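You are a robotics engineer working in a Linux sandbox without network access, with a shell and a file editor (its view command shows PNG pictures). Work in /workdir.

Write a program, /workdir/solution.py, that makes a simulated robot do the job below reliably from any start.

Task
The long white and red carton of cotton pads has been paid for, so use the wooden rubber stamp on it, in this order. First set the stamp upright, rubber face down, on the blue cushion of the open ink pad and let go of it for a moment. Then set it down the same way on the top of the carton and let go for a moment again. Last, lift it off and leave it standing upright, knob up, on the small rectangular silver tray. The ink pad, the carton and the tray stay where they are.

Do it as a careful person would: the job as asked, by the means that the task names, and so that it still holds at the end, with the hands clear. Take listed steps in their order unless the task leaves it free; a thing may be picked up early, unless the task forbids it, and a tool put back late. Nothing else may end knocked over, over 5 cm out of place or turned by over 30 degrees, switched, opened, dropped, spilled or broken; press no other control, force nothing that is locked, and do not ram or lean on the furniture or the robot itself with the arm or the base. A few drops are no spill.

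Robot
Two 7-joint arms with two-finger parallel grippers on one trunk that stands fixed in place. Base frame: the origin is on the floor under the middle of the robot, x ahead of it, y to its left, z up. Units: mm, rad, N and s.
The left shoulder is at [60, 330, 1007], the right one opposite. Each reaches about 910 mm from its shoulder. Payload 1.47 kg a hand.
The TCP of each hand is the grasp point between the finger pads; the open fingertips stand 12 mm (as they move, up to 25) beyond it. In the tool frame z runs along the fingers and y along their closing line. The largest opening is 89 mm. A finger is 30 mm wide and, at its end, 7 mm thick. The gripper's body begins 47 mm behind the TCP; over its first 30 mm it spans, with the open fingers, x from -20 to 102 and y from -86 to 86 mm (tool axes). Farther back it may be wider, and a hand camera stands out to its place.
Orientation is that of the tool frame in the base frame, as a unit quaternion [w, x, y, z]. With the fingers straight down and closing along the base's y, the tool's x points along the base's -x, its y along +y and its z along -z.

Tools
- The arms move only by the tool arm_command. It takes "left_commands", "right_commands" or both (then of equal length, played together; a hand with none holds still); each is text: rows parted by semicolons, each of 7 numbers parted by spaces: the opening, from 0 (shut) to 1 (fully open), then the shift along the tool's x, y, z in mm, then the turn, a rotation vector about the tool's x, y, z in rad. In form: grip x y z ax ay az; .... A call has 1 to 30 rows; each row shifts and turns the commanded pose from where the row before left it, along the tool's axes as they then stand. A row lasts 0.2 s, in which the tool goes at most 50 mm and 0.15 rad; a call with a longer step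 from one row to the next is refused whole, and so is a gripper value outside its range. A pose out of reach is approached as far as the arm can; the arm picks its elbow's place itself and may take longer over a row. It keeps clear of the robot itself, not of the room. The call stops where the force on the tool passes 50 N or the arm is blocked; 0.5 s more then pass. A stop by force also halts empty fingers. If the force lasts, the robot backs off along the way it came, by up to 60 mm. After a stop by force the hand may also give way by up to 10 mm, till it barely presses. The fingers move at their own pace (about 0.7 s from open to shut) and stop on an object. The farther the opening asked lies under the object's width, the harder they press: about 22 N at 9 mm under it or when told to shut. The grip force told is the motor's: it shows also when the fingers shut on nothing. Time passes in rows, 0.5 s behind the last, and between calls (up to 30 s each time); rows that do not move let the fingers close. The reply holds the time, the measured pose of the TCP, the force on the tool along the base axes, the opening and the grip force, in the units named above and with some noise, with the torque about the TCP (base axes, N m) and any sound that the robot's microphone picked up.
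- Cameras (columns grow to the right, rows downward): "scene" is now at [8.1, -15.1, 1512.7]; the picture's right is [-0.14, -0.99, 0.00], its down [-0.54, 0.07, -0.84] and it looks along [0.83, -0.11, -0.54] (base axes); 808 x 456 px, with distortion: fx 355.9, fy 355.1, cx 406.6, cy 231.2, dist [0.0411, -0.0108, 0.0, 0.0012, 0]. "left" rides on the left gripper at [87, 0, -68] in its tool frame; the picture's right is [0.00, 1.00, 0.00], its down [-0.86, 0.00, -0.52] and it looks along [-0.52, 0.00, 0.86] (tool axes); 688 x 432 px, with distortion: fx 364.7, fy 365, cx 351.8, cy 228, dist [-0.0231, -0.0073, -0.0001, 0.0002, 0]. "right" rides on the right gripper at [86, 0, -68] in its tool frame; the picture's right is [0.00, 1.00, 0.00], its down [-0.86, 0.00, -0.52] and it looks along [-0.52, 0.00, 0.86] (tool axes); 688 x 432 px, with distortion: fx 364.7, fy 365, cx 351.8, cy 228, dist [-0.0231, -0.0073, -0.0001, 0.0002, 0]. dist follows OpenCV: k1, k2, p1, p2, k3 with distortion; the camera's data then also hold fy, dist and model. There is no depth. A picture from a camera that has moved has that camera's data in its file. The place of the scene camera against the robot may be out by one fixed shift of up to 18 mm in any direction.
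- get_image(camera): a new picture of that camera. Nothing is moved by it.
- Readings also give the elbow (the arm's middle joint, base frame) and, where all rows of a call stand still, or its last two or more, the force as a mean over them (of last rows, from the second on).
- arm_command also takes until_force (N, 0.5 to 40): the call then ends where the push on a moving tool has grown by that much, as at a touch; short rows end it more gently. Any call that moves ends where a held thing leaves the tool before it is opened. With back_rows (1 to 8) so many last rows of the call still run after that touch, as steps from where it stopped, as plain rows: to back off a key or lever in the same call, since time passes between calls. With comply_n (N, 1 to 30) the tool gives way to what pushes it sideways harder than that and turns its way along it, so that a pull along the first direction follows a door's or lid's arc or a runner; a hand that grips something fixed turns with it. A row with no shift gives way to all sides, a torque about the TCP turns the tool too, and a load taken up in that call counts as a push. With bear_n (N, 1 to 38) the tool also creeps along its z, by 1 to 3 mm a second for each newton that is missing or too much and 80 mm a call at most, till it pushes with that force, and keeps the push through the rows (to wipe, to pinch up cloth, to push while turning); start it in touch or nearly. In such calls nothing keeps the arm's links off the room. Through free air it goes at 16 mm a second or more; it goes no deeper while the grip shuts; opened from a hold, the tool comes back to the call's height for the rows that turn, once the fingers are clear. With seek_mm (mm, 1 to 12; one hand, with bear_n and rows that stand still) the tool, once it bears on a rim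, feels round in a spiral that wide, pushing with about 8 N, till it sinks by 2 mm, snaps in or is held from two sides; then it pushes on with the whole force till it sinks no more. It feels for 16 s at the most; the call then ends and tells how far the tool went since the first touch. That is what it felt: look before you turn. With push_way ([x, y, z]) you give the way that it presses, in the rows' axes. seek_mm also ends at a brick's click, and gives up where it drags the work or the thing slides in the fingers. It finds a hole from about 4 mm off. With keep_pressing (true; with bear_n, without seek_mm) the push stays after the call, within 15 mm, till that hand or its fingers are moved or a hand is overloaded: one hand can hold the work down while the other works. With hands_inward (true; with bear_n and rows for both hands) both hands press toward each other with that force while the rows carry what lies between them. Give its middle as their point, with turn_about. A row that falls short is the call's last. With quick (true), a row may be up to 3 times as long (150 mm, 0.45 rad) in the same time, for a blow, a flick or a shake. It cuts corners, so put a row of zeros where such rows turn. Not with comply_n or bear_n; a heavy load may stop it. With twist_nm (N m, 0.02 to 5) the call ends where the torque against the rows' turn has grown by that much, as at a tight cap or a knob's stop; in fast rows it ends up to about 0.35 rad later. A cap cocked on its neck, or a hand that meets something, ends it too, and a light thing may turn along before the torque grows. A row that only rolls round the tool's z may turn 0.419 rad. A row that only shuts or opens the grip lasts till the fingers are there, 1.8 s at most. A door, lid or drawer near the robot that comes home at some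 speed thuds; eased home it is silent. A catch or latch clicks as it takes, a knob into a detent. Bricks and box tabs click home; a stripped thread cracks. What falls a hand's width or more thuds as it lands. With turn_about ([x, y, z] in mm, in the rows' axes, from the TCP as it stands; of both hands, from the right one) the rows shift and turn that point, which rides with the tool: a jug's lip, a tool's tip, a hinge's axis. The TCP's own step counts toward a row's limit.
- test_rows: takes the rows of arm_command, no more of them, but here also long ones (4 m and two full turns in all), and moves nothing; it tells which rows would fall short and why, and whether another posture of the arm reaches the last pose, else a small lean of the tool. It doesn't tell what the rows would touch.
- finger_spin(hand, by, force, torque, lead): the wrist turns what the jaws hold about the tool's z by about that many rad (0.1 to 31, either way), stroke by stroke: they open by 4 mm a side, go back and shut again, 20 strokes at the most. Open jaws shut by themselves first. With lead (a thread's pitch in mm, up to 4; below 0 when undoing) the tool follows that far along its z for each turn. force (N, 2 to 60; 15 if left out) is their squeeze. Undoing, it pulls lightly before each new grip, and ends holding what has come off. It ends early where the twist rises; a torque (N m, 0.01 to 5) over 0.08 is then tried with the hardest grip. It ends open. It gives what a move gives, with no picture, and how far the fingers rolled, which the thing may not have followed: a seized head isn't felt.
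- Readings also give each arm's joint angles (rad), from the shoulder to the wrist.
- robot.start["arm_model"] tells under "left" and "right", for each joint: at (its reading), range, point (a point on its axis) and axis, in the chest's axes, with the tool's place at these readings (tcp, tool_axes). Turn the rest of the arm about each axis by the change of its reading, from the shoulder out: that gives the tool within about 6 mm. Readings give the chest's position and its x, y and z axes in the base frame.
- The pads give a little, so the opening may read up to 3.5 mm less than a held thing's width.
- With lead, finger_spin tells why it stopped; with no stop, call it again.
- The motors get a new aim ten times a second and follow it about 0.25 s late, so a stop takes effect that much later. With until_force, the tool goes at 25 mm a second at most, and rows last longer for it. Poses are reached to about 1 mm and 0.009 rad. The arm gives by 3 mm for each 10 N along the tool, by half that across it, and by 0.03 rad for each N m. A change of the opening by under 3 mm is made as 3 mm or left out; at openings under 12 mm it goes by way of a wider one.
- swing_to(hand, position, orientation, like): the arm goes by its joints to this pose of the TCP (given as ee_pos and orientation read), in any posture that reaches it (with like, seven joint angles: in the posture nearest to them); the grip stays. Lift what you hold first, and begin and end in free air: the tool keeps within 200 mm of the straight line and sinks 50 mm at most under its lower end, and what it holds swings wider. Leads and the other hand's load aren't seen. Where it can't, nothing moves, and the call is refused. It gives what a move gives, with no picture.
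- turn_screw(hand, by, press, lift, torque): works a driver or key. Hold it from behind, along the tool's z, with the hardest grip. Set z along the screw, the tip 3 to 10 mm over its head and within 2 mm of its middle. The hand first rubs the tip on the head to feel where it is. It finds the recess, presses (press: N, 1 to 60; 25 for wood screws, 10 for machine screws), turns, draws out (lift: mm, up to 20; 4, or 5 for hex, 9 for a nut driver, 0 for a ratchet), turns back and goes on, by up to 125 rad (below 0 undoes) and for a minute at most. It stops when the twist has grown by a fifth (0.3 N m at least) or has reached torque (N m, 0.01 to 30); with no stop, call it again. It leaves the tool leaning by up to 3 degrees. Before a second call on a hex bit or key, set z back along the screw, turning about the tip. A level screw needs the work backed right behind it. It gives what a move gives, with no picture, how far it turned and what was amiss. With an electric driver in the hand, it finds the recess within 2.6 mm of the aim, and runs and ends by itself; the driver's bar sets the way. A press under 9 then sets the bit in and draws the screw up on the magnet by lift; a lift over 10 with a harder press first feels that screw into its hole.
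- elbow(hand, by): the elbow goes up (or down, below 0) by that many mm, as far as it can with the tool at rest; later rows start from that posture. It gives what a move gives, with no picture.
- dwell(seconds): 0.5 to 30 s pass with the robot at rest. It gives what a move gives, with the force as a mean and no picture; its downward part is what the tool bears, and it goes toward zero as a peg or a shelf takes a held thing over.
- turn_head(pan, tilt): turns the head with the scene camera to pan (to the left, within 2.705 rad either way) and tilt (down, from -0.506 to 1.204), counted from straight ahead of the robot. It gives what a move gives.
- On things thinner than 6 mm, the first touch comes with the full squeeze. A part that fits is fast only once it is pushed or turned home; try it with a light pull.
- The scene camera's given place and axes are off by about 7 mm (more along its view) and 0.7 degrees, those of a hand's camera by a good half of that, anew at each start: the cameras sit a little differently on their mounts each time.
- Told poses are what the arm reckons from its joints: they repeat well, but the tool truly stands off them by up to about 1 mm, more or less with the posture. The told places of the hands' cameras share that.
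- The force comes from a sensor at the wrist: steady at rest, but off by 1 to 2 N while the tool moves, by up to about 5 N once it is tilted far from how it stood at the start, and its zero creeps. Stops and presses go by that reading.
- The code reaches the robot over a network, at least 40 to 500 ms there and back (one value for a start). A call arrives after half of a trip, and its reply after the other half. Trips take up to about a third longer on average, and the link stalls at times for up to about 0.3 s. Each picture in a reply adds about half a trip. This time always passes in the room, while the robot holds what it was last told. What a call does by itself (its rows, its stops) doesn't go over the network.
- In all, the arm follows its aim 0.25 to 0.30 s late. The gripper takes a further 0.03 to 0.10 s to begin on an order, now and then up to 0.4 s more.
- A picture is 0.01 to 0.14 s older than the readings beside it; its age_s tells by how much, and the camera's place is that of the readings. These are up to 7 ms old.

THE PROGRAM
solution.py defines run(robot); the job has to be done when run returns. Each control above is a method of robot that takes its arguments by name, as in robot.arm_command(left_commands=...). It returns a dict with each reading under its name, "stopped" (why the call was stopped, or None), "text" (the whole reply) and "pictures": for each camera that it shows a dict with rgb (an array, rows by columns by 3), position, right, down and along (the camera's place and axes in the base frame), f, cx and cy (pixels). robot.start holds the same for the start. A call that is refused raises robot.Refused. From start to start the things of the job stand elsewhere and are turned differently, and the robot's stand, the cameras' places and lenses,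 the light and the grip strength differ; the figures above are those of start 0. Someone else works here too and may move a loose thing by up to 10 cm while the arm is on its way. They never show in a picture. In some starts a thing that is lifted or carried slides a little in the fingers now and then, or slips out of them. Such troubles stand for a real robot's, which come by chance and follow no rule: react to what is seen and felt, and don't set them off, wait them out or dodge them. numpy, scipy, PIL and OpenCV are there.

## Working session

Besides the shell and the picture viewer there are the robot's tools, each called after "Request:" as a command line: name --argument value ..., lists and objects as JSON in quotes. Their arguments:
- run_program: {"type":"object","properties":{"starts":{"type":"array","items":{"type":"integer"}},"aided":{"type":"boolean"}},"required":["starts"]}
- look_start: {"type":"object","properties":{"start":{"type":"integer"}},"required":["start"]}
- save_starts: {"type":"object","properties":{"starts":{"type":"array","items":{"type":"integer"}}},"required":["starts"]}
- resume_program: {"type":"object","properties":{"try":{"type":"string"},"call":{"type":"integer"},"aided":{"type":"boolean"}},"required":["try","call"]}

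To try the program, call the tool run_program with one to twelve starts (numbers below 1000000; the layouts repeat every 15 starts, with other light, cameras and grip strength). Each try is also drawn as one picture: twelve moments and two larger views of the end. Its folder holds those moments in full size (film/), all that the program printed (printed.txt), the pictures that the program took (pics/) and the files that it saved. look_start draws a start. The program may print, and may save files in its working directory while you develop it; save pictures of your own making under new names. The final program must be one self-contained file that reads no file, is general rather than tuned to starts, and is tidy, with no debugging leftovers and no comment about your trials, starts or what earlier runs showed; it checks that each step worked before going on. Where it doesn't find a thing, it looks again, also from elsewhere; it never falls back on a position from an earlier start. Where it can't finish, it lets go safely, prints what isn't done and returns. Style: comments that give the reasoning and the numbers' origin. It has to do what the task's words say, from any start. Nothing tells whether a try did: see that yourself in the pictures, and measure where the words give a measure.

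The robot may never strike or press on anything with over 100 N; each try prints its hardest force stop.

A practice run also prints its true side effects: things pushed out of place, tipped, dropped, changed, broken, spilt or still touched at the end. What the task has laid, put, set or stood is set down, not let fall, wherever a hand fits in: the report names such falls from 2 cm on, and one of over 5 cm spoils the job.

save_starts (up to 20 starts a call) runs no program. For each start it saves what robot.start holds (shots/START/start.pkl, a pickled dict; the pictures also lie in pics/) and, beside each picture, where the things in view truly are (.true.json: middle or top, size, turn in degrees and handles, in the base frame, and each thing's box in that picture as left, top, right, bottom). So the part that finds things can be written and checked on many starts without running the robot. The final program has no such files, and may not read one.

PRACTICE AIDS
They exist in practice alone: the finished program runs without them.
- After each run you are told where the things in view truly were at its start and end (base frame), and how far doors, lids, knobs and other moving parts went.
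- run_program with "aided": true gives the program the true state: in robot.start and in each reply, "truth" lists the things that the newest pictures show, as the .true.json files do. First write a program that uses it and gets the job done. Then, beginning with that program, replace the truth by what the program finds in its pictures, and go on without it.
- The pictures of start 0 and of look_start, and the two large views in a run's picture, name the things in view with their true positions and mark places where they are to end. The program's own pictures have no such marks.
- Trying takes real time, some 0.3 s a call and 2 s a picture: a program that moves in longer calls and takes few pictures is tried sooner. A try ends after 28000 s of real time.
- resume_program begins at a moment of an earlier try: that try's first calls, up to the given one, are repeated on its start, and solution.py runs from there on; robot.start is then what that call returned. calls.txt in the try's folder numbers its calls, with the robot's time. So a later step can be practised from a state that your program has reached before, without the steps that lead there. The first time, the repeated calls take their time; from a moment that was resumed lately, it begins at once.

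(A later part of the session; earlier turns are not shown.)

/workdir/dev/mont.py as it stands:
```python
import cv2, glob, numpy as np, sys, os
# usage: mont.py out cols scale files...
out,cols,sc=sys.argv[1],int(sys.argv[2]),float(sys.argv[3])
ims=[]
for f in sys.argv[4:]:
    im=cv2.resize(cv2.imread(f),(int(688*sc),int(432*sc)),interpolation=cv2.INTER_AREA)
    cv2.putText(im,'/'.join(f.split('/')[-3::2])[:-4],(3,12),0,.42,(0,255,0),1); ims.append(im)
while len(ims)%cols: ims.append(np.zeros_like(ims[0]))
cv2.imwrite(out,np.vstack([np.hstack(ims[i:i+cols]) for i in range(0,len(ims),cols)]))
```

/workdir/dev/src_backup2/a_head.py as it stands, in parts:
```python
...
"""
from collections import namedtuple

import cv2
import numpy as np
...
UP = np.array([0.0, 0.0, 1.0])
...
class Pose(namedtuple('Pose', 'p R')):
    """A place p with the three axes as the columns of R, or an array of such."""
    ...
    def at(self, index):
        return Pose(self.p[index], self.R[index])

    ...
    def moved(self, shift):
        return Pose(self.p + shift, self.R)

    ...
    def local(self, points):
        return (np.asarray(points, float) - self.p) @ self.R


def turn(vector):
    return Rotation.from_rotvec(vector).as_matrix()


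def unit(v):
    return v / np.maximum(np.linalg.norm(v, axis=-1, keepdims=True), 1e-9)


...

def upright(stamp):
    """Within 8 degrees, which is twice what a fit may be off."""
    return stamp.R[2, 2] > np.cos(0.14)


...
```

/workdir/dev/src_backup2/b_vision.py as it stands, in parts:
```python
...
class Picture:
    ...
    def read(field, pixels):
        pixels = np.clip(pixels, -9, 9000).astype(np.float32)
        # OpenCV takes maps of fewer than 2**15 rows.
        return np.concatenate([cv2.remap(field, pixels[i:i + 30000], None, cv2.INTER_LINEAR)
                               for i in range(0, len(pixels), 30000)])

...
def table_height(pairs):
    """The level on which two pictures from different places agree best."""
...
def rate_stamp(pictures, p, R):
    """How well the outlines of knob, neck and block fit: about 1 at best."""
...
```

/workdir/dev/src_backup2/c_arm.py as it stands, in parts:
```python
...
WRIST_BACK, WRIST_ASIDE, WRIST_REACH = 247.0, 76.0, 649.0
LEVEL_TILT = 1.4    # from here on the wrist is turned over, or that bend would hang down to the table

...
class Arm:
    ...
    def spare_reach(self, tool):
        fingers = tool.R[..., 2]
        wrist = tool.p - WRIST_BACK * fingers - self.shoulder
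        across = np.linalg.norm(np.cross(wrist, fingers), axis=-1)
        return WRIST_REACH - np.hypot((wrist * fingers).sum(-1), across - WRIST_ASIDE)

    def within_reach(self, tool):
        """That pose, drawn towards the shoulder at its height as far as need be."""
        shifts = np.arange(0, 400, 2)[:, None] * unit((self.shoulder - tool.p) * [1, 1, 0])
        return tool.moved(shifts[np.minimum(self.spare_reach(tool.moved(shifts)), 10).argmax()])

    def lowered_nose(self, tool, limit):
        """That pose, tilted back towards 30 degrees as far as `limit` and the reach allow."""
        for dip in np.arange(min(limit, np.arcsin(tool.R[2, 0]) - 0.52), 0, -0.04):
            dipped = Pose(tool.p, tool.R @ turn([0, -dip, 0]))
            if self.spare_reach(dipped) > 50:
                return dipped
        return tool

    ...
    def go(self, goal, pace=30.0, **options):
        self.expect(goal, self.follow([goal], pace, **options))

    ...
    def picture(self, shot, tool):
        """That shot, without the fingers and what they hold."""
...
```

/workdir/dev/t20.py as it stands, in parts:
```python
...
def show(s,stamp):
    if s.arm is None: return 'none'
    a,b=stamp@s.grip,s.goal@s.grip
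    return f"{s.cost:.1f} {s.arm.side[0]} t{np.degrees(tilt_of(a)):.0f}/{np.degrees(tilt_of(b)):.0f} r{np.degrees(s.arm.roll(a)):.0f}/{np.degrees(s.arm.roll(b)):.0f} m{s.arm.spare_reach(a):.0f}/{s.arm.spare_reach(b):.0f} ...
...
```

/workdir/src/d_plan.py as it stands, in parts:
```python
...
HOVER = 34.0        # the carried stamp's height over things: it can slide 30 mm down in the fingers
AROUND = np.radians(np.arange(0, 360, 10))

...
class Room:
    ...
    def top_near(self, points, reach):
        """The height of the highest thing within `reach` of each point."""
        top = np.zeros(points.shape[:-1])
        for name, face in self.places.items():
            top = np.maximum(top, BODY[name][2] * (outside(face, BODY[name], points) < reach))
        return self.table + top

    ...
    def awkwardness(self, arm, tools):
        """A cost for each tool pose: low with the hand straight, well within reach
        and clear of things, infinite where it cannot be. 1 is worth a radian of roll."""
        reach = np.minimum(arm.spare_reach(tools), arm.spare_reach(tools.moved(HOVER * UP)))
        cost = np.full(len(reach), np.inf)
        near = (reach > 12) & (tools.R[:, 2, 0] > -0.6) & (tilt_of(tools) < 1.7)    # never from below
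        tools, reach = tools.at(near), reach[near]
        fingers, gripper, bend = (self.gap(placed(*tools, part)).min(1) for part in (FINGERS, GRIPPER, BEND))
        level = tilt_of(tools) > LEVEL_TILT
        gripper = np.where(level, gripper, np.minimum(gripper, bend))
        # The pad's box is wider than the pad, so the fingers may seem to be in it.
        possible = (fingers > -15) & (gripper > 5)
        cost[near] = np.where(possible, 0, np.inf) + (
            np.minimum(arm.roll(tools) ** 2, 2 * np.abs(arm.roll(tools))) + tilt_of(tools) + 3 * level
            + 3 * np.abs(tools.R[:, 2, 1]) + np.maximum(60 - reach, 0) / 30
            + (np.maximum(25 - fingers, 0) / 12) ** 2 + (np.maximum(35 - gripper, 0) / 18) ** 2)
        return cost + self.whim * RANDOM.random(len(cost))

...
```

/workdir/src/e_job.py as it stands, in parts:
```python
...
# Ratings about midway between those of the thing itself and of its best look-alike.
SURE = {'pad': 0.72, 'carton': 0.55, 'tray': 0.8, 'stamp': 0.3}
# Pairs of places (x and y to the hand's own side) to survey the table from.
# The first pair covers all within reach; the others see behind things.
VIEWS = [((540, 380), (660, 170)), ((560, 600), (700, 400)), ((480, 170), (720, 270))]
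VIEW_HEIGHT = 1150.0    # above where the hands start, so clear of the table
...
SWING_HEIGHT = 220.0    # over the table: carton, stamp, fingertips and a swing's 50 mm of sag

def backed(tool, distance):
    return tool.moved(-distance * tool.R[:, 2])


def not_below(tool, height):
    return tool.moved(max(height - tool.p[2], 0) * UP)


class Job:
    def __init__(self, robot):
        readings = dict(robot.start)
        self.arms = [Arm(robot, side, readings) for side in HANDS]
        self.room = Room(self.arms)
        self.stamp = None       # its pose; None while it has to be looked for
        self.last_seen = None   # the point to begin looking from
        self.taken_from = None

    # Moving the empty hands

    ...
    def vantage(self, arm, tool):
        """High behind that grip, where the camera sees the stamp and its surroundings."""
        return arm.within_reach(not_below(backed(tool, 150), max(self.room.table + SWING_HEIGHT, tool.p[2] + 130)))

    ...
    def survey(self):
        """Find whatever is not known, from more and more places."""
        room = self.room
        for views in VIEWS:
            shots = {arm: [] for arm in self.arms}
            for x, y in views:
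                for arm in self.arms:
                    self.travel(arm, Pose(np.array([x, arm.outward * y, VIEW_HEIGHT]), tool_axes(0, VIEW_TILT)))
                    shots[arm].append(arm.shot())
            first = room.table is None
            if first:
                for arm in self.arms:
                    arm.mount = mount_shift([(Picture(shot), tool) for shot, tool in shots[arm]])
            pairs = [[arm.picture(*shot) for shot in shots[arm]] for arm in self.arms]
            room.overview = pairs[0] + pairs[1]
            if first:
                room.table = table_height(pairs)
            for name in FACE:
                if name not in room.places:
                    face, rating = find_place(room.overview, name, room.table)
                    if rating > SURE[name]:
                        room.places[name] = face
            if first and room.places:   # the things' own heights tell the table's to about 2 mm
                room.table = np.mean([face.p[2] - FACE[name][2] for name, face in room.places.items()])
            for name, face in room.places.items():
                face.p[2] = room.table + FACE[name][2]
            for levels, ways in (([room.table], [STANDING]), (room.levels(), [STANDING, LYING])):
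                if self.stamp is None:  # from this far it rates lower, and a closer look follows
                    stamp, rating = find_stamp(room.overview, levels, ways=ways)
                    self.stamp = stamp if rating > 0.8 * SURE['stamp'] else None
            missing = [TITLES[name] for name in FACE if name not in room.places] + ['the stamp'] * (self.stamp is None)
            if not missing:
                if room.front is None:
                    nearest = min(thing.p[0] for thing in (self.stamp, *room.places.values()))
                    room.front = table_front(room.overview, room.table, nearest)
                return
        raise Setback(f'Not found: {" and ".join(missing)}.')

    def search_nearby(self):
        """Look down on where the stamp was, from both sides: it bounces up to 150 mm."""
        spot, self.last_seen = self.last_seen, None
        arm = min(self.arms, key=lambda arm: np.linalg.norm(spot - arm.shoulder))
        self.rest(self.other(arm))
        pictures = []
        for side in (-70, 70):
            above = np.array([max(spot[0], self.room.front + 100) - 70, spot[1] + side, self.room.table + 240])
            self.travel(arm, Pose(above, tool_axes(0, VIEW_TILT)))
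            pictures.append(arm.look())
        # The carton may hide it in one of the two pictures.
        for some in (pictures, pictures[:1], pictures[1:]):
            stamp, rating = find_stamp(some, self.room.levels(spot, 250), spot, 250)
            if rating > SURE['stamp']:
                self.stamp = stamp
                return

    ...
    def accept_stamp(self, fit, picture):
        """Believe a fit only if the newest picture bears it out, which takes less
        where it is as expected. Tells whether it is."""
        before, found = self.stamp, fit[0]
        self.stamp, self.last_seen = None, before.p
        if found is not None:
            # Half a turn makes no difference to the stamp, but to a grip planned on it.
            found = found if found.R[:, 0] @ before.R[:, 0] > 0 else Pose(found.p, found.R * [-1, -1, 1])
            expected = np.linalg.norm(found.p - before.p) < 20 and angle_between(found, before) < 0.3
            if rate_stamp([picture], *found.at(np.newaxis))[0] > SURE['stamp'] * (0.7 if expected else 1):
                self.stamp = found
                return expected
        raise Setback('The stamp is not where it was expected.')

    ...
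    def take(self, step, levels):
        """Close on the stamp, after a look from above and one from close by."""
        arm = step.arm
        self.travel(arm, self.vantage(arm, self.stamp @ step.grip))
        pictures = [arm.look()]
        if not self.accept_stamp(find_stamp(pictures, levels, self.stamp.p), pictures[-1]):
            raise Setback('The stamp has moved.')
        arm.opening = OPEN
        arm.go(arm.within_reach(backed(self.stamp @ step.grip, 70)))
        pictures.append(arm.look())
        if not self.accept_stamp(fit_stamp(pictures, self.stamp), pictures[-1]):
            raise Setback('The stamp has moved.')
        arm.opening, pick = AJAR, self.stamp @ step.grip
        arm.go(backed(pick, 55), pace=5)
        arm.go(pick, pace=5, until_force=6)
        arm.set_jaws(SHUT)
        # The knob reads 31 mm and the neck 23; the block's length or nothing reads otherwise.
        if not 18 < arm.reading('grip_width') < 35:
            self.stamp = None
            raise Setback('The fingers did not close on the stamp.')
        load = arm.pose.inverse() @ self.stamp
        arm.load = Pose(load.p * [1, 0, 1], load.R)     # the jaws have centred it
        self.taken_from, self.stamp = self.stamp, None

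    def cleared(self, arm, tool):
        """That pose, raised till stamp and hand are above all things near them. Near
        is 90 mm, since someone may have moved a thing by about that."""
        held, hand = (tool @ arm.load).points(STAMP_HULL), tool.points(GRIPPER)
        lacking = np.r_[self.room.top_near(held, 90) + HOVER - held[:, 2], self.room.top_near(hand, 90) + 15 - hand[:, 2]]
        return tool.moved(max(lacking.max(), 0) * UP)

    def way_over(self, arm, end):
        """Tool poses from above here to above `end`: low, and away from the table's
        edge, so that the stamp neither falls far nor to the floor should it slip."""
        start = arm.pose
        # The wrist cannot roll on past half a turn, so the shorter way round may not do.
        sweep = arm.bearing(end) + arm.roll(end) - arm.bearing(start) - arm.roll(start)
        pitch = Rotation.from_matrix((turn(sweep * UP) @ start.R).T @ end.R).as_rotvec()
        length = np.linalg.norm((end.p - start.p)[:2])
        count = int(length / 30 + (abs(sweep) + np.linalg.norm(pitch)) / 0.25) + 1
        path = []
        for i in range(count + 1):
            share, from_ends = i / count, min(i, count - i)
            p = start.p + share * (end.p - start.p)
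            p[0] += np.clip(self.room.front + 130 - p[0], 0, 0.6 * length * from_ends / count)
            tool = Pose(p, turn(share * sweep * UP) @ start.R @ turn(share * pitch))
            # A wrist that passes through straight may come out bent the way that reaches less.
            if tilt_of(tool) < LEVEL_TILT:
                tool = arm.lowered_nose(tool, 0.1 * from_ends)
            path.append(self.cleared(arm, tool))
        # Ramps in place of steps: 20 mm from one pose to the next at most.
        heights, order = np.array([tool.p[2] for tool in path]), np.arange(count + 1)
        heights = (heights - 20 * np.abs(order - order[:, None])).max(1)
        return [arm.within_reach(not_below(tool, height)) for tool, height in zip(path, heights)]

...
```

```bash
cd /workdir; python3 - <<'E'
def sub(p, pairs):
    s=open(p).read()
    for a,b in pairs:
        assert s.count(a)==1,(p,a,s.count(a))
        s=s.replace(a,b)
    open(p,'w').write(s)
sub('src/a_head.py',[("from collections import namedtuple\n","from collections import namedtuple\nfrom itertools import cycle\n"),
("""def upright(stamp):""","""def backed(tool, distance):
    return tool.moved(-distance * tool.R[..., 2])


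def not_below(tool, height):
    return tool.moved(max(height - tool.p[2], 0) * UP)


def upright(stamp):""")])
sub('src/c_arm.py',[("LEVEL_TILT = 1.4 ","CAMERA_AT, CAMERA_LOOKS = np.array([86.5, 0, -68]), np.array([-0.52, 0, 0.86])     # in the tool frame\nLEVEL_TILT = 1.4 "),
("    def lowered_nose(",'''    def aimed(self, tool, point):
        """That pose within reach, and turned till the point is well inside the
        picture: 0.3 rad off its middle at most, where its upper edge is 0.56 off."""
        for _ in range(3):
            tool = self.within_reach(tool)
            off = np.cross(CAMERA_LOOKS, unit(tool.local(point) - CAMERA_AT))
            tool = Pose(tool.p, tool.R @ turn(unit(off) * max(np.linalg.norm(off) - 0.3, 0)))
        return self.within_reach(tool)

    def lowered_nose(''')])
sub('src/d_plan.py',[("        reach = np.minimum(arm.spare_reach(tools), arm.spare_reach(tools.moved(HOVER * UP)))\n",
"        reach = np.min([arm.spare_reach(each) for each in (tools, tools.moved(HOVER * UP), backed(tools, RUN_UP))], 0)\n"),
("AROUND = ","RUN_UP = 55.0       # the last, straight stretch to a grip: the fingertips begin it 15 mm short of the knob\nAROUND = ")])
sub('src/e_job.py',[("""def backed(tool, distance):
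    return tool.moved(-distance * tool.R[:, 2])


def not_below(tool, height):
    return tool.moved(max(height - tool.p[2], 0) * UP)
""",'''def convincing(stamp, rating, share=1.0):
    """Whether a fit reaches that share of the rating that tells the stamp from other
    wooden things. Lying, it shows more outline, and more things look like it."""
    return stamp is not None and rating > share * (0.3 if upright(stamp) else 0.42)
'''),
(", 'tray': 0.8, 'stamp': 0.3}",", 'tray': 0.8}"),
("""# Pairs of places (x and y to the hand's own side) to survey the table from.
# The first pair covers all within reach; the others see behind things.
VIEWS = [((540, 380), (660, 170)), ((560, 600), (700, 400)), ((480, 170), (720, 270))]""",
"""# Places (x, and y to the hand's own side) to survey the table from. Each set covers
# all within reach; the second sees what things or fingers hide from the first.
VIEWS = [((540, 430), (680, 300), (540, 170)), ((580, 570), (700, 420), (620, 150))]"""),
("        self.taken_from = None\n","        self.taken_from = None\n        self.views = cycle(VIEWS)\n"),
("        return arm.within_reach(not_below(backed(tool, 150), max(self.room.table + SWING_HEIGHT, tool.p[2] + 130)))",
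 "        return arm.aimed(not_below(backed(tool, 150), max(self.room.table + SWING_HEIGHT, tool.p[2] + 130)), tool.p)"),
("""        for views in VIEWS:
            shots = {arm: [] for arm in self.arms}
            for x, y in views:""","""        for _ in VIEWS:
            shots = {arm: [] for arm in self.arms}
            for x, y in next(self.views):"""),
("""            pairs = [[arm.picture(*shot) for shot in shots[arm]] for arm in self.arms]
            room.overview = pairs[0] + pairs[1]
            if first:
                room.table = table_height(pairs)
""","""            left, right = ([arm.picture(*shot) for shot in shots[arm]] for arm in self.arms)
            room.overview = left + right
            if first:
                room.table = table_height([*zip(left, left[1:]), *zip(right, right[1:])])
"""),
("self.stamp = stamp if rating > 0.8 * SURE['stamp'] else None","self.stamp = stamp if convincing(stamp, rating, 0.85) else None"),
("            if rating > SURE['stamp']:\n","            if convincing(stamp, rating):\n"),
("            if rate_stamp([picture], *found.at(np.newaxis))[0] > SURE['stamp'] * (0.7 if expected else 1):",
 "            if convincing(found, rate_stamp([picture], *found.at(np.newaxis))[0], 0.75 if expected else 1):"),
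("arm.go(backed(pick, 55), pace=5)","arm.go(backed(pick, RUN_UP), pace=5)"),
('''        """That pose, raised till stamp and hand are above all things near them. Near
        is 90 mm, since someone may have moved a thing by about that."""''',
'''        """That pose, raised till stamp and hand are above all things near them. Near is
        60 mm: with the ramp up to there, that also clears a thing moved by 100 mm."""'''),
("top_near(held, 90)","top_near(held, 60)"),("top_near(hand, 90)","top_near(hand, 60)"),
("            p[0] += np.clip(self.room.front + 130 - p[0],","            p[0] += np.clip(lane - p[0],"),
("        path = []\n","        # A fallen stamp bounces about 150 mm; beyond x = 720 the arms hardly reach across.\n        lane, path = min(self.room.front + 170, 720), []\n"),
])
E
dev/build.sh tail tail_drop
```

```text
1396 solution.py
```

Request:
run_program --starts '[2,7,14,19,24,25]' --aided true

```text
start 2: the program ran to its end; ended at 268 s after 129 calls; force stops 0; side effects: none; picture: runs/012_start2/film.png
truly, at the start (base frame, mm): rubber stamp middle [541.0, 25.0, 839.0], turned 146.0 degrees; ink pad top [554.0, 209.0, 814.0], turned -103.0 degrees; cotton pad carton middle [717.0, -112.0, 831.0], turned -90.0 degrees; ink pad middle [589.0, 201.0, 808.0], turned -103.0 degrees
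truly, at the end (base frame, mm): rubber stamp middle [683.0, 520.0, 843.0], turned 112.0 degrees; ink pad top [553.0, 208.0, 814.0], turned -104.0 degrees; cotton pad carton middle [717.0, -112.0, 831.0], turned -90.0 degrees; silver tray top [682.0, 524.0, 804.0], turned -82.0 degrees; ink pad middle [588.0, 200.0, 808.0], turned -104.0 degrees; silver display tray middle [682.0, 524.0, 804.0], turned -82.0 degrees
truly, parts that move: coil winder crank turns from 0 (shut) to 360 (open) degrees: 0 at the start, 0 to 0 on the way, 0 at the end; punch case lid turns from 0 (shut) to 105 (open) degrees: -0 at the start, -0 to -0 on the way, -0 at the end; ultrasonic cleaner start key slides from 0 (shut) to 2 (open) mm: -0 at the start, -0 to -0 on the way, -0 at the end; ultrasonic cleaner lid turns from 0 (shut) to 98 (open) degrees: -0 at the start, -0 to -0 on the way, -0 at the end; spray bottle trigger turns from 0 (shut) to 20 (open) degrees: -0 at the start, -0 to -0 on the way, -0 at the end
The stamp stands on the ink pad.
The stamp stands on the carton.
The stamp has slipped out of the left hand.
The stamp has moved.
The stamp is not where it was expected.
The stamp stands on the tray.

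start 7: the program ran to its end; ended at 272 s after 128 calls; force stops 0; side effects: none; picture: runs/012_start7/film.png
truly, at the start (base frame, mm): rubber stamp middle [596.0, 13.0, 839.0], turned -38.0 degrees; ink pad top [664.0, 284.0, 814.0], turned -72.0 degrees; cotton pad carton middle [626.0, -149.0, 831.0], turned -39.0 degrees; silver tray top [669.0, 450.0, 804.0], turned 171.0 degrees; ink pad middle [698.0, 296.0, 808.0], turned -72.0 degrees
truly, at the end (base frame, mm): rubber stamp middle [668.0, 452.0, 843.0], turned -9.0 degrees; ink pad top [664.0, 285.0, 814.0], turned -72.0 degrees; cotton pad carton middle [626.0, -149.0, 831.0], turned -39.0 degrees; silver tray top [669.0, 450.0, 804.0], turned 171.0 degrees; silver display tray middle [669.0, 450.0, 804.0], turned 171.0 degrees; ink pad middle [698.0, 296.0, 808.0], turned -72.0 degrees
truly, parts that move: punch case lid turns from 0 (shut) to 105 (open) degrees: -0 at the start, -0 to -0 on the way, -0 at the end
The stamp stands on the ink pad.
The stamp has slipped out of the left hand.
The stamp has slipped out of the right hand.
The stamp stands on the carton.
The stamp stands on the tray.

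start 14: the program ran to its end; ended at 170 s after 93 calls; force stops 0; side effects: none; picture: runs/012_start14/film.png
truly, at the start (base frame, mm): rubber stamp middle [660.0, -169.0, 839.0], turned 171.0 degrees; ink pad top [539.0, -131.0, 814.0], turned -172.0 degrees; cotton pad carton middle [601.0, -404.0, 831.0], turned -131.0 degrees; silver tray top [644.0, 141.0, 804.0], turned 130.0 degrees; ink pad middle [544.0, -167.0, 808.0], turned -172.0 degrees; silver display tray middle [644.0, 141.0, 804.0], turned 130.0 degrees
truly, at the end (base frame, mm): rubber stamp middle [644.0, 143.0, 843.0], turned -64.0 degrees; ink pad top [539.0, -131.0, 814.0], turned -173.0 degrees; cotton pad carton middle [601.0, -404.0, 831.0], turned -131.0 degrees; silver tray top [644.0, 141.0, 804.0], turned 130.0 degrees; ink pad middle [543.0, -167.0, 808.0], turned -173.0 degrees
The stamp has slipped out of the right hand.
The stamp stands on the ink pad.
The stamp stands on the carton.
The stamp stands on the tray.

start 19: the program ran to its end; ended at 267 s after 114 calls; force stops 0; side effects: none; picture: runs/012_start19/film.png
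truly, at the start (base frame, mm): rubber stamp middle [662.0, -235.0, 839.0], turned -167.0 degrees; ink pad top [702.0, 91.0, 814.0], turned 79.0 degrees; cotton pad carton middle [674.0, -477.0, 831.0], turned -113.0 degrees; silver tray top [714.0, 245.0, 804.0], turned 19.0 degrees
truly, at the end (base frame, mm): rubber stamp middle [717.0, 238.0, 843.0], turned -8.0 degrees; ink pad top [702.0, 92.0, 814.0], turned 79.0 degrees; cotton pad carton middle [674.0, -477.0, 831.0], turned -113.0 degrees; silver tray top [714.0, 245.0, 804.0], turned 19.0 degrees
truly, parts that move: spray bottle trigger turns from 0 (shut) to 20 (open) degrees: -0 at the start, -0 to -0 on the way, -0 at the end; copper wire reel turns from 0 (shut) to 360 (open) degrees: 0 at the start, 0 to 0 on the way, 0 at the end; punch case lid turns from 0 (shut) to 105 (open) degrees: -0 at the start, -0 to -0 on the way, -0 at the end; coil winder crank turns from 0 (shut) to 360 (open) degrees: 0 at the start, 0 to 0 on the way, 0 at the end
The stamp stands on the ink pad.
The stamp has slipped out of the right hand.
The stamp stands on the carton.
The stamp stands on the tray.

start 24: the program ran to its end; ended at 567 s after 298 calls; force stops 0; side effects: none; picture: runs/012_start24/film.png
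truly, at the start (base frame, mm): rubber stamp middle [697.0, -170.0, 839.0], turned -108.0 degrees; ink pad top [518.0, -113.0, 814.0], turned -81.0 degrees; cotton pad carton middle [682.0, -460.0, 831.0], turned -108.0 degrees; silver tray top [628.0, 391.0, 804.0], turned 76.0 degrees; ink pad middle [554.0, -107.0, 808.0], turned -81.0 degrees
truly, at the end (base frame, mm): rubber stamp middle [628.0, 394.0, 843.0], turned 31.0 degrees; ink pad top [518.0, -113.0, 814.0], turned -81.0 degrees; cotton pad carton middle [682.0, -460.0, 831.0], turned -108.0 degrees; silver tray top [628.0, 391.0, 804.0], turned 76.0 degrees; silver display tray middle [628.0, 391.0, 804.0], turned 76.0 degrees; spray bottle trigger middle [815.0, 611.0, 1025.0], turned to -0.0 degrees (shut 0.0, open 20.0)
truly, parts that move: ultrasonic cleaner start key slides from 0 (shut) to 2 (open) mm: -0 at the start, -0 to -0 on the way, -0 at the end; punch case lid turns from 0 (shut) to 105 (open) degrees: -0 at the start, -0 to -0 on the way, -0 at the end; coil winder crank turns from 0 (shut) to 360 (open) degrees: 0 at the start, 0 to 0 on the way, 0 at the end; copper wire reel turns from 0 (shut) to 360 (open) degrees: 0 at the start, 0 to 0 on the way, 0 at the end; spray bottle trigger turns from 0 (shut) to 20 (open) degrees: -0 at the start, -0 to -0 on the way, -0 at the end
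The stamp has slipped out of the right hand.
The right hand did not arrive: stopped in row 11 (right hand): the force on the tool changed by as much as was asked; the commanded pose now lies on the row's line, as far along as the tool got.
The right hand did not arrive: stopped in row 12 (right hand): the force on the tool changed by as much as was asked; the commanded pose now lies on the row's line, as far along as the tool got.
The right hand did not arrive: stopped in row 11 (right hand): the force on the tool changed by as much as was asked; the commanded pose now lies on the row's line, as far along as the tool got.
The right hand did not arrive: stopped in row 12 (right hand): the force on the tool changed by as much as was asked; the commanded pose now lies on the row's line, as far along as the tool got.
The right hand did not arrive: stopped in row 12 (right hand): the force on the tool changed by as much as was asked; the commanded pose now lies on the row's line, as far along as the tool got.
The right hand did not arrive: stopped in row 12 (right hand): the force on the tool changed by as much as was asked; the commanded pose now lies on the row's line, as far along as the tool got.
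The right hand did not arrive: stopped in row 12 (right hand): the force on the tool changed by as much as was asked; the commanded pose now lies on the row's line, as far along as the tool got.
The right hand did not arrive: out of reach.
The stamp has slipped out of the right hand.
The stamp is not where it was expected.
The stamp stands on the ink pad.
The stamp stands on the carton.
The stamp has slipped out of the left hand.
The stamp has slipped out of the left hand.
The stamp has slipped out of the left hand.
The stamp stands on the tray.

start 25: the program ran to its end; ended at 276 s after 139 calls; force stops 0; side effects: none; picture: runs/012_start25/film.png
truly, at the start (base frame, mm): rubber stamp middle [564.0, -261.0, 839.0], turned 57.0 degrees; ink pad top [616.0, -103.0, 814.0], turned -105.0 degrees; cotton pad carton middle [763.0, -605.0, 831.0], turned -93.0 degrees; silver tray top [645.0, 325.0, 804.0], turned 67.0 degrees; ink pad middle [651.0, -112.0, 808.0], turned -105.0 degrees
truly, at the end (base frame, mm): rubber stamp middle [643.0, 325.0, 843.0], turned -142.0 degrees; ink pad top [594.0, -100.0, 814.0], turned -97.0 degrees; cotton pad carton middle [763.0, -605.0, 831.0], turned -93.0 degrees; silver tray top [645.0, 325.0, 804.0], turned 67.0 degrees; silver display tray middle [645.0, 325.0, 804.0], turned 67.0 degrees
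truly, parts that move: spray bottle trigger turns from 0 (shut) to 20 (open) degrees: -0 at the start, -0 to -0 on the way, -0 at the end; coil winder crank turns from 0 (shut) to 360 (open) degrees: 0 at the start, 0 to 0 on the way, 0 at the end; copper wire reel turns from 0 (shut) to 360 (open) degrees: 0 at the start, 0 to 0 on the way, 0 at the end; punch guide turns from 0 (shut) to 100 (open) degrees: -0 at the start, -0 to -0 on the way, -0 at the end; punch case lid turns from 0 (shut) to 105 (open) degrees: -0 at the start, -0 to -0 on the way, -0 at the end; ultrasonic cleaner start key slides from 0 (shut) to 2 (open) mm: -0 at the start, -0 to -0 on the way, -0 at the end
The stamp stands on the ink pad.
The right hand did not arrive: out of reach.
The stamp stands on the carton.
The stamp has slipped out of the right hand.
The stamp met nothing to stand on.
The stamp has slipped out of the right hand.
The stamp stands on the tray.
```

```bash
cd /workdir; cat > dev/show.sh <<'E'
#!/bin/bash
# usage: show.sh run from to : compact log
sed -n "$2,$3p" /workdir/runs/$1/log.txt | grep -v can_follow | sed 's/, (.ink pa.*//; s/ g=[0-9.]*//; s/(right hand)//; s/(left hand)//; s/the force on the tool changed.*/FORCE/; s/the held thing left.*/LEFT/; s/\.0\b//g; s/, /,/g' | if [ -z "$4" ]; then sed 's/ q=\[[^]]*\]//'; else cat; fi | cut -c1-170
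E
chmod +x dev/show.sh; dev/show.sh 012_start25 21 175 | grep -v " l swing\|dwell"
```

```text
     table_front (540.9152950121529,np.float64(799.6802555714127)) 0.0s
  TAKE right cost 0.5 tilt 15/15 roll 2/7 goal ([614.9,-104.1,875.7],'yaw',75.5,'lean',0)
    39.9 r swing1  p=[525.2,-266.6,1020] h10 t15 F=[0,0,-0.1] w=88.8 
   pic 9 take [('rubber',[564,-261,839],57,0)
     find_stamp (1,([563.1,-261.2,858.4],'yaw',56,'lean',0),0.41) 1.4s
     accept ([563.1,-261.2,858.4],'yaw',56,'lean',0) 0.41 0.41
    43.2 r arm_c4  p=[544.6,-264.6,919.7] h9 t15 F=[-0.2,0.2,-0.1] w=62 
   pic 10 take [('rubber',[564,-261,839],57,0)
     accept ([563.1,-261.3,859.9],'yaw',56.9,'lean',0) 0.44 0.42
    45.2 r arm_c3  p=[549.3,-264.1,907.3] h10 t15 F=[-0.2,0.1,0] w=48 
    48.3 r arm_c12 ['until_force'] p=[564,-261.4,854] h10 t15 F=[0.3,0.1,0.2] w=48 
    49.5 r arm_c1  p=[563.7,-260.9,854] h10 t15 F=[0,-0.1,0.5] w=30.5 
    50.8 r arm_c3  p=[563.2,-261.2,889.8] h10 t15 F=[0,0.1,-0.5] w=30.5 
    53.7 r arm_c10  p=[615.6,-104.6,905.9] h29 t15 F=[0.1,-0.2,-0.6] w=30.5 
   pic 11 deliver [('rubber',[614,-102,891],75,3)
     refit pad True 0.96 [1.6,1.4,0] [616.5,-102.6,813.7]
    54.9 r arm_c1 ['until_force'] p=[616.9,-101.7,905] h29 t15 F=[0.2,0,-0.5] w=30.5 
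    60.5 r arm_c29 ['until_force'] p=[617.4,-102.3,869.1] h28 t15 F=[-0.2,-0.6,0.4] w=30.5 ["stopped in row 25 : FORCE
    62.8 r arm_c8 ['bear_n'] p=[618.2,-101.2,868.5] h28 t15 F=[0.3,-0.2,4.7] w=30.5 
    64.5 r arm_c1  p=[618.1,-101.1,868.6] h28 t15 F=[-0.4,0.1,0.1] w=62 
    68.1 r arm_c4  p=[600.7,-109.8,932.5] h28 t15 F=[-0.3,-0.2,0] w=62 
   pic 12 check_standing [('rubber',[615,-99,853],75,0)
    70.1 r arm_c5  p=[582.8,-119,1018.8] h28 t15 F=[-0.3,-0.4,-0.2] w=62 
   pic 13 check_standing [('rubber',[615,-99,853],75,0)
     refit pad True 0.77 [-0.5,-0.7,0] [616,-103.3,813.7]
     find_stamp (2,([614.2,-98.9,875],'yaw',74.6,'lean',0),0.53) 2.7s
     accept ([614.2,-98.9,875],'yaw',74.6,'lean',0) 0.53 0.48
The stamp stands on the ink pad.
  TAKE right cost 1.5 tilt 30/30 roll -33/24 goal ([761.2,-606.4,923.7],'yaw',87.2,'lean',0)
    76.2 r swing1  p=[540.5,-85.5,1020.1] h-10 t30 F=[-0.1,0.1,0.1] w=62 
   pic 14 take [('rubber',[615,-99,853],75,0)
     find_stamp (1,([615.5,-99.1,871.5],'yaw',74.7,'lean',0),0.52) 1.0s
     accept ([615.5,-99.1,871.5],'yaw',74.7,'lean',0) 0.52 0.52
    79.1 r arm_c4  p=[580.7,-93.5,925.4] h-10 t30 F=[-0.3,0.3,0] w=62 
   pic 15 take [('rubber',[615,-99,853],75,0)
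     accept ([615.3,-99,874.8],'yaw',74.7,'lean',0) 0.52 0.45
    81.4 r arm_c3  p=[588.4,-94,917.3] h-10 t30 F=[-0.2,0.1,0] w=48 
    84.5 r arm_c12 ['until_force'] p=[615.5,-99.1,868.6] h-10 t30 F=[-0.3,-0.1,0.1] w=48 
    85.7 r arm_c1  p=[615.2,-99.3,868.9] h-10 t30 F=[-0.3,-0.1,0.1] w=30.8 
    87.2 r arm_c4  p=[615.5,-98.8,905.8] h-10 t30 F=[-0.5,0.1,-0.8] w=30.8 
    93.6 r arm_c27  p=[761.7,-606.5,952.7] h2 t30 F=[-0.1,0,-0.1] w=30.8 
   pic 16 deliver [('rubber',[762,-606,936],88,0)
     refit carton True 0.74 [1.5,5.7,0] [762.7,-600.8,861.7]
    95 r arm_c2 ['until_force'] p=[762.7,-600.6,951.6] h3 t30 F=[0.2,-0.2,-0.7] w=30.8 
   100.6 r arm_c28 ['until_force'] p=[763.5,-601.1,916.3] h3 t30 F=[0.1,-0.2,0.8] w=30.8 ["stopped in row 25 : FORCE
   102.9 r arm_c8 ['bear_n'] p=[763.7,-601.2,916.1] h3 t30 F=[-0.7,0.1,3.6] w=30.8 
   104.6 r arm_c1  p=[763.7,-601.2,916.3] h3 t30 F=[-0.2,0,0] w=62.5 
   108.2 r arm_c4  p=[728.3,-601.8,971.9] h3 t30 F=[-0.2,-0.2,-0.6] w=62.5 
The right hand did not arrive: out of reach.
   110 r arm_c5  p=[683.1,-603.4,1050.8] h3 t30 F=[-0.5,0.1,0.1] w=62.5 
  TAKE right cost 1.4 tilt 30/30 roll -9/-9 goal ([762.7,-600.7,923.7],'yaw',87.1,'lean',0)
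   111.9 r swing1  p=[698.1,-563.8,1047.7] h-30 t30 F=[-0.3,0.3,0] w=62.5 
   pic 17 take [('rubber',[764,-601,901],88,0)
     find_stamp (1,([764.3,-602.3,914.9],'yaw',87,'lean',0),0.46) 0.9s
     accept ([764.3,-602.3,914.9],'yaw',87,'lean',0) 0.46 0.46
   114.5 r arm_c3  p=[734.3,-584.6,969.7] h-30 t30 F=[-0.3,-0.1,-0.5] w=62.5 
   pic 18 take [('rubber',[764,-601,901],88,0)
     accept ([763.2,-601.6,921.1],'yaw',86.9,'lean',0) 0.43 0.38
   116.3 r arm_c2  p=[739.7,-587.5,962.3] h-30 t30 F=[-0.5,0.4,-0.4] w=48.5 
   119.3 r arm_c11 ['until_force'] p=[763.5,-601.4,915.8] h-30 t30 F=[-0.3,0.2,-0.1] w=48.5 
   120.6 r arm_c1  p=[763.4,-601.2,915.3] h-30 t30 F=[0,-0.1,-0.1] w=30.5 
   122.1 r arm_c4  p=[763.1,-600.7,951.3] h-30 t30 F=[-0.4,0.2,-0.8] w=30.5 
   123.1 r arm_c1  p=[763.1,-601,952.6] h-30 t30 F=[-0.6,0.1,-0.2] w=30.5 
   pic 19 deliver [('rubber',[763,-601,939],88,0)
     refit carton True 0.85 [1.4,-4.1,0] [764.2,-604.9,861.7]
   124.3 r arm_c1 ['until_force'] p=[763.9,-604.8,951.6] h-31 t30 F=[-0.3,0,-0.4] w=30.5 
   130.5 r arm_c28 ['until_force'] p=[763.5,-605.3,915.2] h-32 t31 F=[0.2,0.1,0.4] w=30.5 ["stopped in row 27 : FORCE
   132.8 r arm_c8 ['bear_n'] p=[763.8,-605.4,914.9] h-32 t31 F=[-1.4,0.4,4.3] w=30.5 
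   134.5 r arm_c1  p=[763.7,-605.4,915.2] h-32 t31 F=[-0.3,0,0] w=62.5 
   138.1 r arm_c4  p=[732.4,-586,971] h-32 t31 F=[-0.3,0.2,-0.9] w=62.5 
   pic 20 check_standing [('rubber',[764,-605,901],86,0)
   140.2 r arm_c5  p=[699,-564.9,1045.5] h-32 t31 F=[-0.5,0.2,-0.3] w=62.5 
   pic 21 check_standing [('rubber',[764,-605,901],86,0)
     refit carton True 0.99 [-1.1,-0,0] [763,-604.9,861.7]
     find_stamp (2,([763.8,-605.6,920.6],'yaw',85.6,'lean',0),0.42) 2.9s
     accept ([763.8,-605.6,920.6],'yaw',85.6,'lean',0) 0.42 0.39
The stamp stands on the carton.
  TAKE right cost 5.3 tilt 52/52 roll 41/-18 goal ([640.3,307.9,865.7],'yaw',95,'lean',0)
   146.8 r swing1  p=[652.9,-646.6,1044.6] h20 t52 F=[-0.3,0.2,0] w=62 
   pic 22 take [('rubber',[764,-605,901],86,0)
     find_stamp (1,([765.5,-604.5,918.1],'yaw',85,'lean',0),0.5) 1.2s
     accept ([765.5,-604.5,918.1],'yaw',85,'lean',0) 0.5 0.5
   150.6 r arm_c4  p=[713.1,-622.9,955.8] h19 t52 F=[-0.6,0.3,0] w=62.5 
   pic 23 take [('rubber',[764,-605,901],86,0)
     accept ([765,-604.5,919.5],'yaw',85.5,'lean',0) 0.5 0.44
   152.5 r arm_c3  p=[724.4,-618.7,947.3] h20 t52 F=[-0.7,0.3,0] w=48.5 
   155.3 r arm_c11 ['until_force'] p=[765.6,-604,914.1] h20 t52 F=[-0.3,0.2,0] w=48 
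   157.2 r arm_c1  p=[765.5,-604.3,914.1] h20 t52 F=[-1,0.3,1.5] w=30.8 
   158.7 r arm_c4  p=[765.1,-603.9,950.9] h20 t52 F=[-0.3,0.1,-0.7] w=30.8 
   164.9 r arm_c27  p=[711.7,-6,901.4] h26 t30 F=[0.1,-0.4,-0.4] w=30.8 
  PRACTICE DROP at [712,-6,901]
   166.8 r arm_c5  p=[711.5,-6.2,914.5] h26 t5 F=[-0.2,0.1,-0.9] w=30.8 ['right hand out of reach,approached as far as the arm can: row 5 (row 5: the arm is stretched; sh
   169.3 r arm_c1  p=[711.5,-5.9,914.3] h26 t5 F=[-0.1,0.3,-0.2] w=0 
The stamp has slipped out of the right hand.
   170.6 r arm_c1  p=[711.5,-5.8,914.3] h26 t5 F=[-0.2,0.2,0.1] w=62.5 
   172.3 r arm_c5  p=[669.6,-26,1020.1] h26 t5 F=[-0.1,0.5,-0.5] w=62.5 
   174.3 r swing1  p=[641,-75.7,1039.2] h0 t31 F=[-0.4,0,-0.2] w=62 
   pic 24 search_nearby [('rubber',[695,-123,826],-80,108)
   175.9 r swing1  p=[641.7,64,1040] h-0 t31 F=[-0.5,0.4,0.1] w=62.5 
   pic 25 search_nearby [('rubber',[695,-123,826],-80,108)
     find_stamp (2,([697.9,-144.8,820.7],'yaw',99.3,'lean',107.8),0.56) 2.6s
  TAKE right cost 14.8 tilt 34/74 roll -97/4 goal ([646.4,321.6,865.7],'yaw',52,'lean',0)
   180.9 r swing1  p=[710.1,-231.6,1019.9] h-81 t30 F=[0,0,-0.2] w=62.5 
   pic 26 take [('rubber',[695,-123,826],-80,108)
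     find_stamp (1,([698.9,-141.3,817.2],'yaw',99.9,'lean',107.8),0.56) 0.9s
     accept ([698.9,-141.3,817.2],'yaw',99.9,'lean',107.8) 0.56 0.56
   183.9 r arm_c5  p=[706,-183.3,889.6] h-80 t34 F=[-0.2,0.3,-0.1] w=62 
   pic 27 take [('rubber',[695,-123,826],-80,108)
     accept ([699.2,-143.9,819.7],'yaw',99.8,'lean',107.8) 0.63 0.61
   185.9 r arm_c3  p=[704.9,-177.9,881] h-80 t34 F=[-0.3,0.2,0.3] w=48 
   189 r arm_c12 ['until_force'] p=[700.1,-147.3,835.7] h-80 t34 F=[0,0.1,0.2] w=48 
   190.3 r arm_c1  p=[700.2,-148.3,835.9] h-80 t34 F=[0.2,0.5,0.6] w=31.2 
   pic 28 look_aside [('rubber',[696,-124,826],-78,109)
   192 r arm_c4  p=[699.8,-148,882.7] h-80 t33 F=[-0.2,0.3,-1] w=31.2 
   198 r arm_c26  p=[661.7,207.8,958] h52 t31 F=[0,0.3,-0.1] w=27.2 
   pic 29 look_aside [('rubber',[679,230,915],-100,48)
     refit tray True 1.04 [-0.5,3.9,0] [645.9,325.5,803.7]
   199.2 r arm_c1  p=[661.3,207.8,957.3] h52 t31 F=[-0.4,0.3,-0.5] w=27.2 
   201.6 r arm_c7  p=[635.9,312.2,904.2] h52 t75 F=[-0.1,0.3,-0.6] w=27.2 
   202.6 r arm_c2 ['until_force'] p=[636.4,311.9,899] h53 t74 F=[-0.5,0.4,0.1] w=27.2 
   208.9 r arm_c28 ['until_force'] p=[635.6,311.7,856.1] h53 t74 F=[-0.5,0.2,0.6] w=26.8 
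   211.2 r arm_c8 ['bear_n'] p=[635.4,311.8,846] h53 t74 F=[-0.8,0,0.8] w=26.5 
The stamp met nothing to stand on.
   212.9 r arm_c5  p=[635.9,311.2,903.4] h53 t74 F=[-0.7,0.2,-0.6] w=26.5 
   219.9 r arm_c30  p=[711.6,-105.7,892.7] h-68 t24 F=[-0.2,0.4,0.5] w=0 ['stopped in row 30 : LEFT
The stamp has slipped out of the right hand.
   221.4 r arm_c1  p=[711.6,-105.2,892.5] h-68 t24 F=[-0.4,0,-0.3] w=62.5 
   223.3 r arm_c6  p=[684.5,-152.1,1019.4] h-68 t24 F=[-0.1,0.5,-0.4] w=62 
   225.7 r swing1  p=[641.7,-175.1,1039.2] h-0 t31 F=[-0.3,0.1,-0.2] w=62.5 
   pic 30 search_nearby [('rubber',[699,-73,848],132,0)
   227.2 r swing1  p=[641.5,-35.5,1040] h-0 t31 F=[-0.2,0.6,-0.5] w=62.5 
   pic 31 search_nearby [('rubber',[699,-73,848],132,0)
     find_stamp (2,([699.4,-72.8,870.8],'yaw',133.4,'lean',0),0.45) 2.5s
   232.3 r swing1  p=[449.3,-420.2,1149.9] h-0 t15 F=[-0.2,0.3,-0.2] w=62.5 
  TAKE left cost 2.8 tilt 30/30 roll -18/35 goal ([645.9,325.5,865.7],'yaw',-141.7,'lean',0)
   pic 32 take [('rubber',[699,-73,848],132,0)
     find_stamp (1,([699.1,-74.1,868.6],'yaw',133.3,'lean',0),0.39) 1.3s
     accept ([699.1,-74.1,868.6],'yaw',133.3,'lean',0) 0.39 0.39
```

```bash
cd /workdir; grep "   pic" runs/012_start25/log.txt | sed "s/('cotton.*//" | awk '{k=$0; sub(/.*ink pa/,"",k); if(k!=p)print; p=k}' | cut -c1-150; grep -n "" runs/012_start25/calls.txt | sed -n '96,112p' | cut -c1-110; dev/show.sh 012_start24 21 400 | grep -v " l swing\|dwell" | grep -v "find_stamp\|arm_c1 " | awk 'NR<52'
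```

```text
   pic 3 stand_on [('rubber', [564.0, -261.0, 839.0], 57.0, 0), ('ink pa', [616.0, -103.0, 814.0], -105.0, None), 
   pic 24 search_nearby [('rubber', [695.0, -123.0, 826.0], -80.0, 108), ('ink pa', [615.0, -103.0, 814.0], -105.0, None), 
   pic 28 look_aside [('rubber', [696.0, -124.0, 826.0], -78.0, 109), ('ink pa', [614.0, -103.0, 814.0], -105.0, None), 
   pic 29 look_aside [('rubber', [679.0, 230.0, 915.0], -100.0, 48), ('ink pa', [590.0, -95.0, 814.0], -94.0, None), 
   pic 30 search_nearby [('rubber', [699.0, -73.0, 848.0], 132.0, 0), ('ink pa', [594.0, -100.0, 814.0], -97.0, None), 
96:96 189.0 s arm_command
97:97 190.3 s arm_command
98:98 190.4 s get_image
99:99 192.0 s arm_command
100:100 192.2 s test_rows
101:101 198.0 s arm_command
102:102 198.2 s get_image
103:103 199.2 s arm_command
104:104 199.3 s test_rows
105:105 201.6 s arm_command
106:106 202.6 s arm_command
107:107 208.9 s arm_command
108:108 211.2 s arm_command
109:109 212.9 s arm_command
110:110 213.1 s test_rows
111:111 219.9 s arm_command
112:112 221.4 s arm_command
     table_front (488.57978535945426,np.float64(799.0583362930124)) 0.0s
  TAKE right cost 0.6 tilt 15/15 roll -4/11 goal ([517.6,-111.7,875.1],'yaw',99.1,'lean',0)
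    38.6 r swing1  p=[659.4,-175.6,1019.2] h10 t15 F=[0,-0.1,0] w=88.8 
   pic 9 take [('rubber',[697,-170,839],-108,0)
     accept ([696.8,-169.7,856.6],'yaw',72.1,'lean',0) 0.44 0.44
    41.6 r arm_c4  p=[680.2,-172.4,918.4] h9 t15 F=[-0.2,0.3,-0.2] w=62.2 
   pic 10 take [('rubber',[697,-170,839],-108,0)
     accept ([696.6,-170,860.9],'yaw',71.6,'lean',0) 0.49 0.5
    43.7 r arm_c3  p=[681.9,-172.3,907.4] h8 t15 F=[-0.3,0.3,0] w=48.1 
    46.6 r arm_c11 ['until_force'] p=[696.3,-170.6,854.5] h8 t15 F=[0.2,0.1,0] w=48.1 
    49.3 r arm_c3  p=[696.7,-169.9,889.2] h8 t15 F=[-0.2,-0.1,-0.2] w=30.3 
    50.9 r arm_c3  p=[658.5,-151.7,904.6] h18 t15 F=[-0.2,0.1,0.1] w=30.7 
  PRACTICE DROP at [658,-152,905]
    52.9 r arm_c6  p=[658.9,-151,919.8] h3 t52 F=[0.1,0,-0.4] w=30.7 
The stamp has slipped out of the right hand.
    59.1 r arm_c6  p=[590.1,-129.4,1018.8] h3 t52 F=[-0.1,0.1,0] w=62.2 
    61.2 r swing1  p=[588.8,-221,1039.4] h0 t31 F=[0,0,-0.1] w=62.2 
   pic 11 search_nearby [('rubber',[745,-123,818],-29,89)
    62.9 r swing1  p=[589.2,-81.2,1038.9] h-0 t31 F=[0,0.2,-0.4] w=62.2 
   pic 12 search_nearby [('rubber',[745,-123,818],-29,89)
  TAKE right cost 14.7 tilt 30/30 roll 33/-41 goal ([603.6,140,815],'yaw',100,'lean',90)
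    70.9 r swing1  p=[707,-163.7,1019] h51 t30 F=[0,0,-0.2] w=62.2 
   pic 13 take [('rubber',[745,-123,818],-29,89)
     accept ([755.4,-102.5,811.9],'yaw',150.9,'lean',90) 0.7 0.7
    74.2 r arm_c5  p=[731.8,-132.8,889.5] h51 t30 F=[0.4,0.1,0.8] w=62.2 
   pic 14 take [('rubber',[745,-123,818],-29,89)
     accept ([755.5,-103.4,814.8],'yaw',150.1,'lean',90) 0.72 0.67
    76.3 r arm_c3  p=[735.9,-125.8,875.9] h50 t30 F=[-0.1,-0.2,0.2] w=48.1 
    79.5 r arm_c11 ['until_force'] p=[752,-108.7,834.8] h50 t30 F=[-1.7,0.5,0.6] w=48.1 ["stopped in row 11 : FORCE
The right hand did not arrive: stopped in row 11 : FORCE
    82.8 r arm_c7  p=[722.2,-143.3,1018.5] h50 t30 F=[-0.2,0.2,0.3] w=62.2 
  TAKE right cost 15.7 tilt 30/30 roll 32/-1 goal ([603.6,140,815],'yaw',140,'lean',90)
    86.2 r swing1  p=[705.3,-163.2,1019] h50 t30 F=[-0.5,-0.2,-0.2] w=62.2 
   pic 15 take [('rubber',[745,-123,818],-29,89)
     accept ([755.5,-102.7,813.6],'yaw',150.6,'lean',90) 0.7 0.7
    89.4 r arm_c5  p=[732.1,-132,889.4] h51 t30 F=[0.4,0.2,0.3] w=62.2 
   pic 16 take [('rubber',[745,-123,818],-29,89)
     accept ([755.8,-103,815.3],'yaw',150.4,'lean',90) 0.72 0.66
    91.5 r arm_c3  p=[736.5,-126.2,879.1] h50 t30 F=[-0.3,0.1,-0.1] w=48.1 
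    94.9 r arm_c12 ['until_force'] p=[751.7,-108.1,834.6] h50 t30 F=[-1.4,0.3,0.2] w=48.1 ["stopped in row 12 : FORCE
The right hand did not arrive: stopped in row 12 : FORCE
    98.4 r arm_c8  p=[722.4,-141.7,1018.8] h51 t30 F=[-0.3,-0.1,-0.2] w=62.2 
  TAKE right cost 15.2 tilt 30/30 roll 52/-26 goal ([588.6,220,815],'yaw',100,'lean',90)
   101.9 r swing1  p=[729.5,-176.2,1019.4] h70 t30 F=[0.1,0.2,0.1] w=62.2 
   pic 17 take [('rubber',[745,-123,818],-29,89)
     accept ([755,-101.7,811.6],'yaw',151.1,'lean',90) 0.69 0.69
   106 r arm_c5  p=[742.9,-137.6,887.6] h71 t30 F=[-0.3,0.4,-0.1] w=62.2 
   pic 18 take [('rubber',[745,-123,818],-29,89)
     accept ([755.5,-102.8,815],'yaw',150.8,'lean',90) 0.71 0.67
   109 r arm_c3  p=[745.9,-131.5,877.3] h71 t30 F=[0,0,-0.2] w=48.1 
   112.3 r arm_c11 ['until_force'] p=[755.3,-108.3,835.9] h71 t30 F=[-0.7,-0.6,2.4] w=48.1 ["stopped in row 11 : FORCE
```

```bash
cd /workdir; python3 dev/mont.py pics/m.png 2 1 runs/012_start25/pics/098_right.png runs/012_start25/pics/102_right.png $(ls runs/012_start24/pics/*_right.png | sed -n '7p;10p')
```

```text
[ WARN:0@0.016] global loadsave.cpp:275 findDecoder imread_('runs/012_start25/pics/098_right.png'): can't open/read file: check file path/integrity
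Traceback (most recent call last):
  File "/workdir/dev/mont.py", line 6, in <module>
    im=cv2.resize(cv2.imread(f),(int(688*sc),int(432*sc)),interpolation=cv2.INTER_AREA)
cv2.error: OpenCV(4.12.0) /io/opencv/modules/imgproc/src/resize.cpp:4208: error: (-215:Assertion failed) !ssize.empty() in function 'resize'
```

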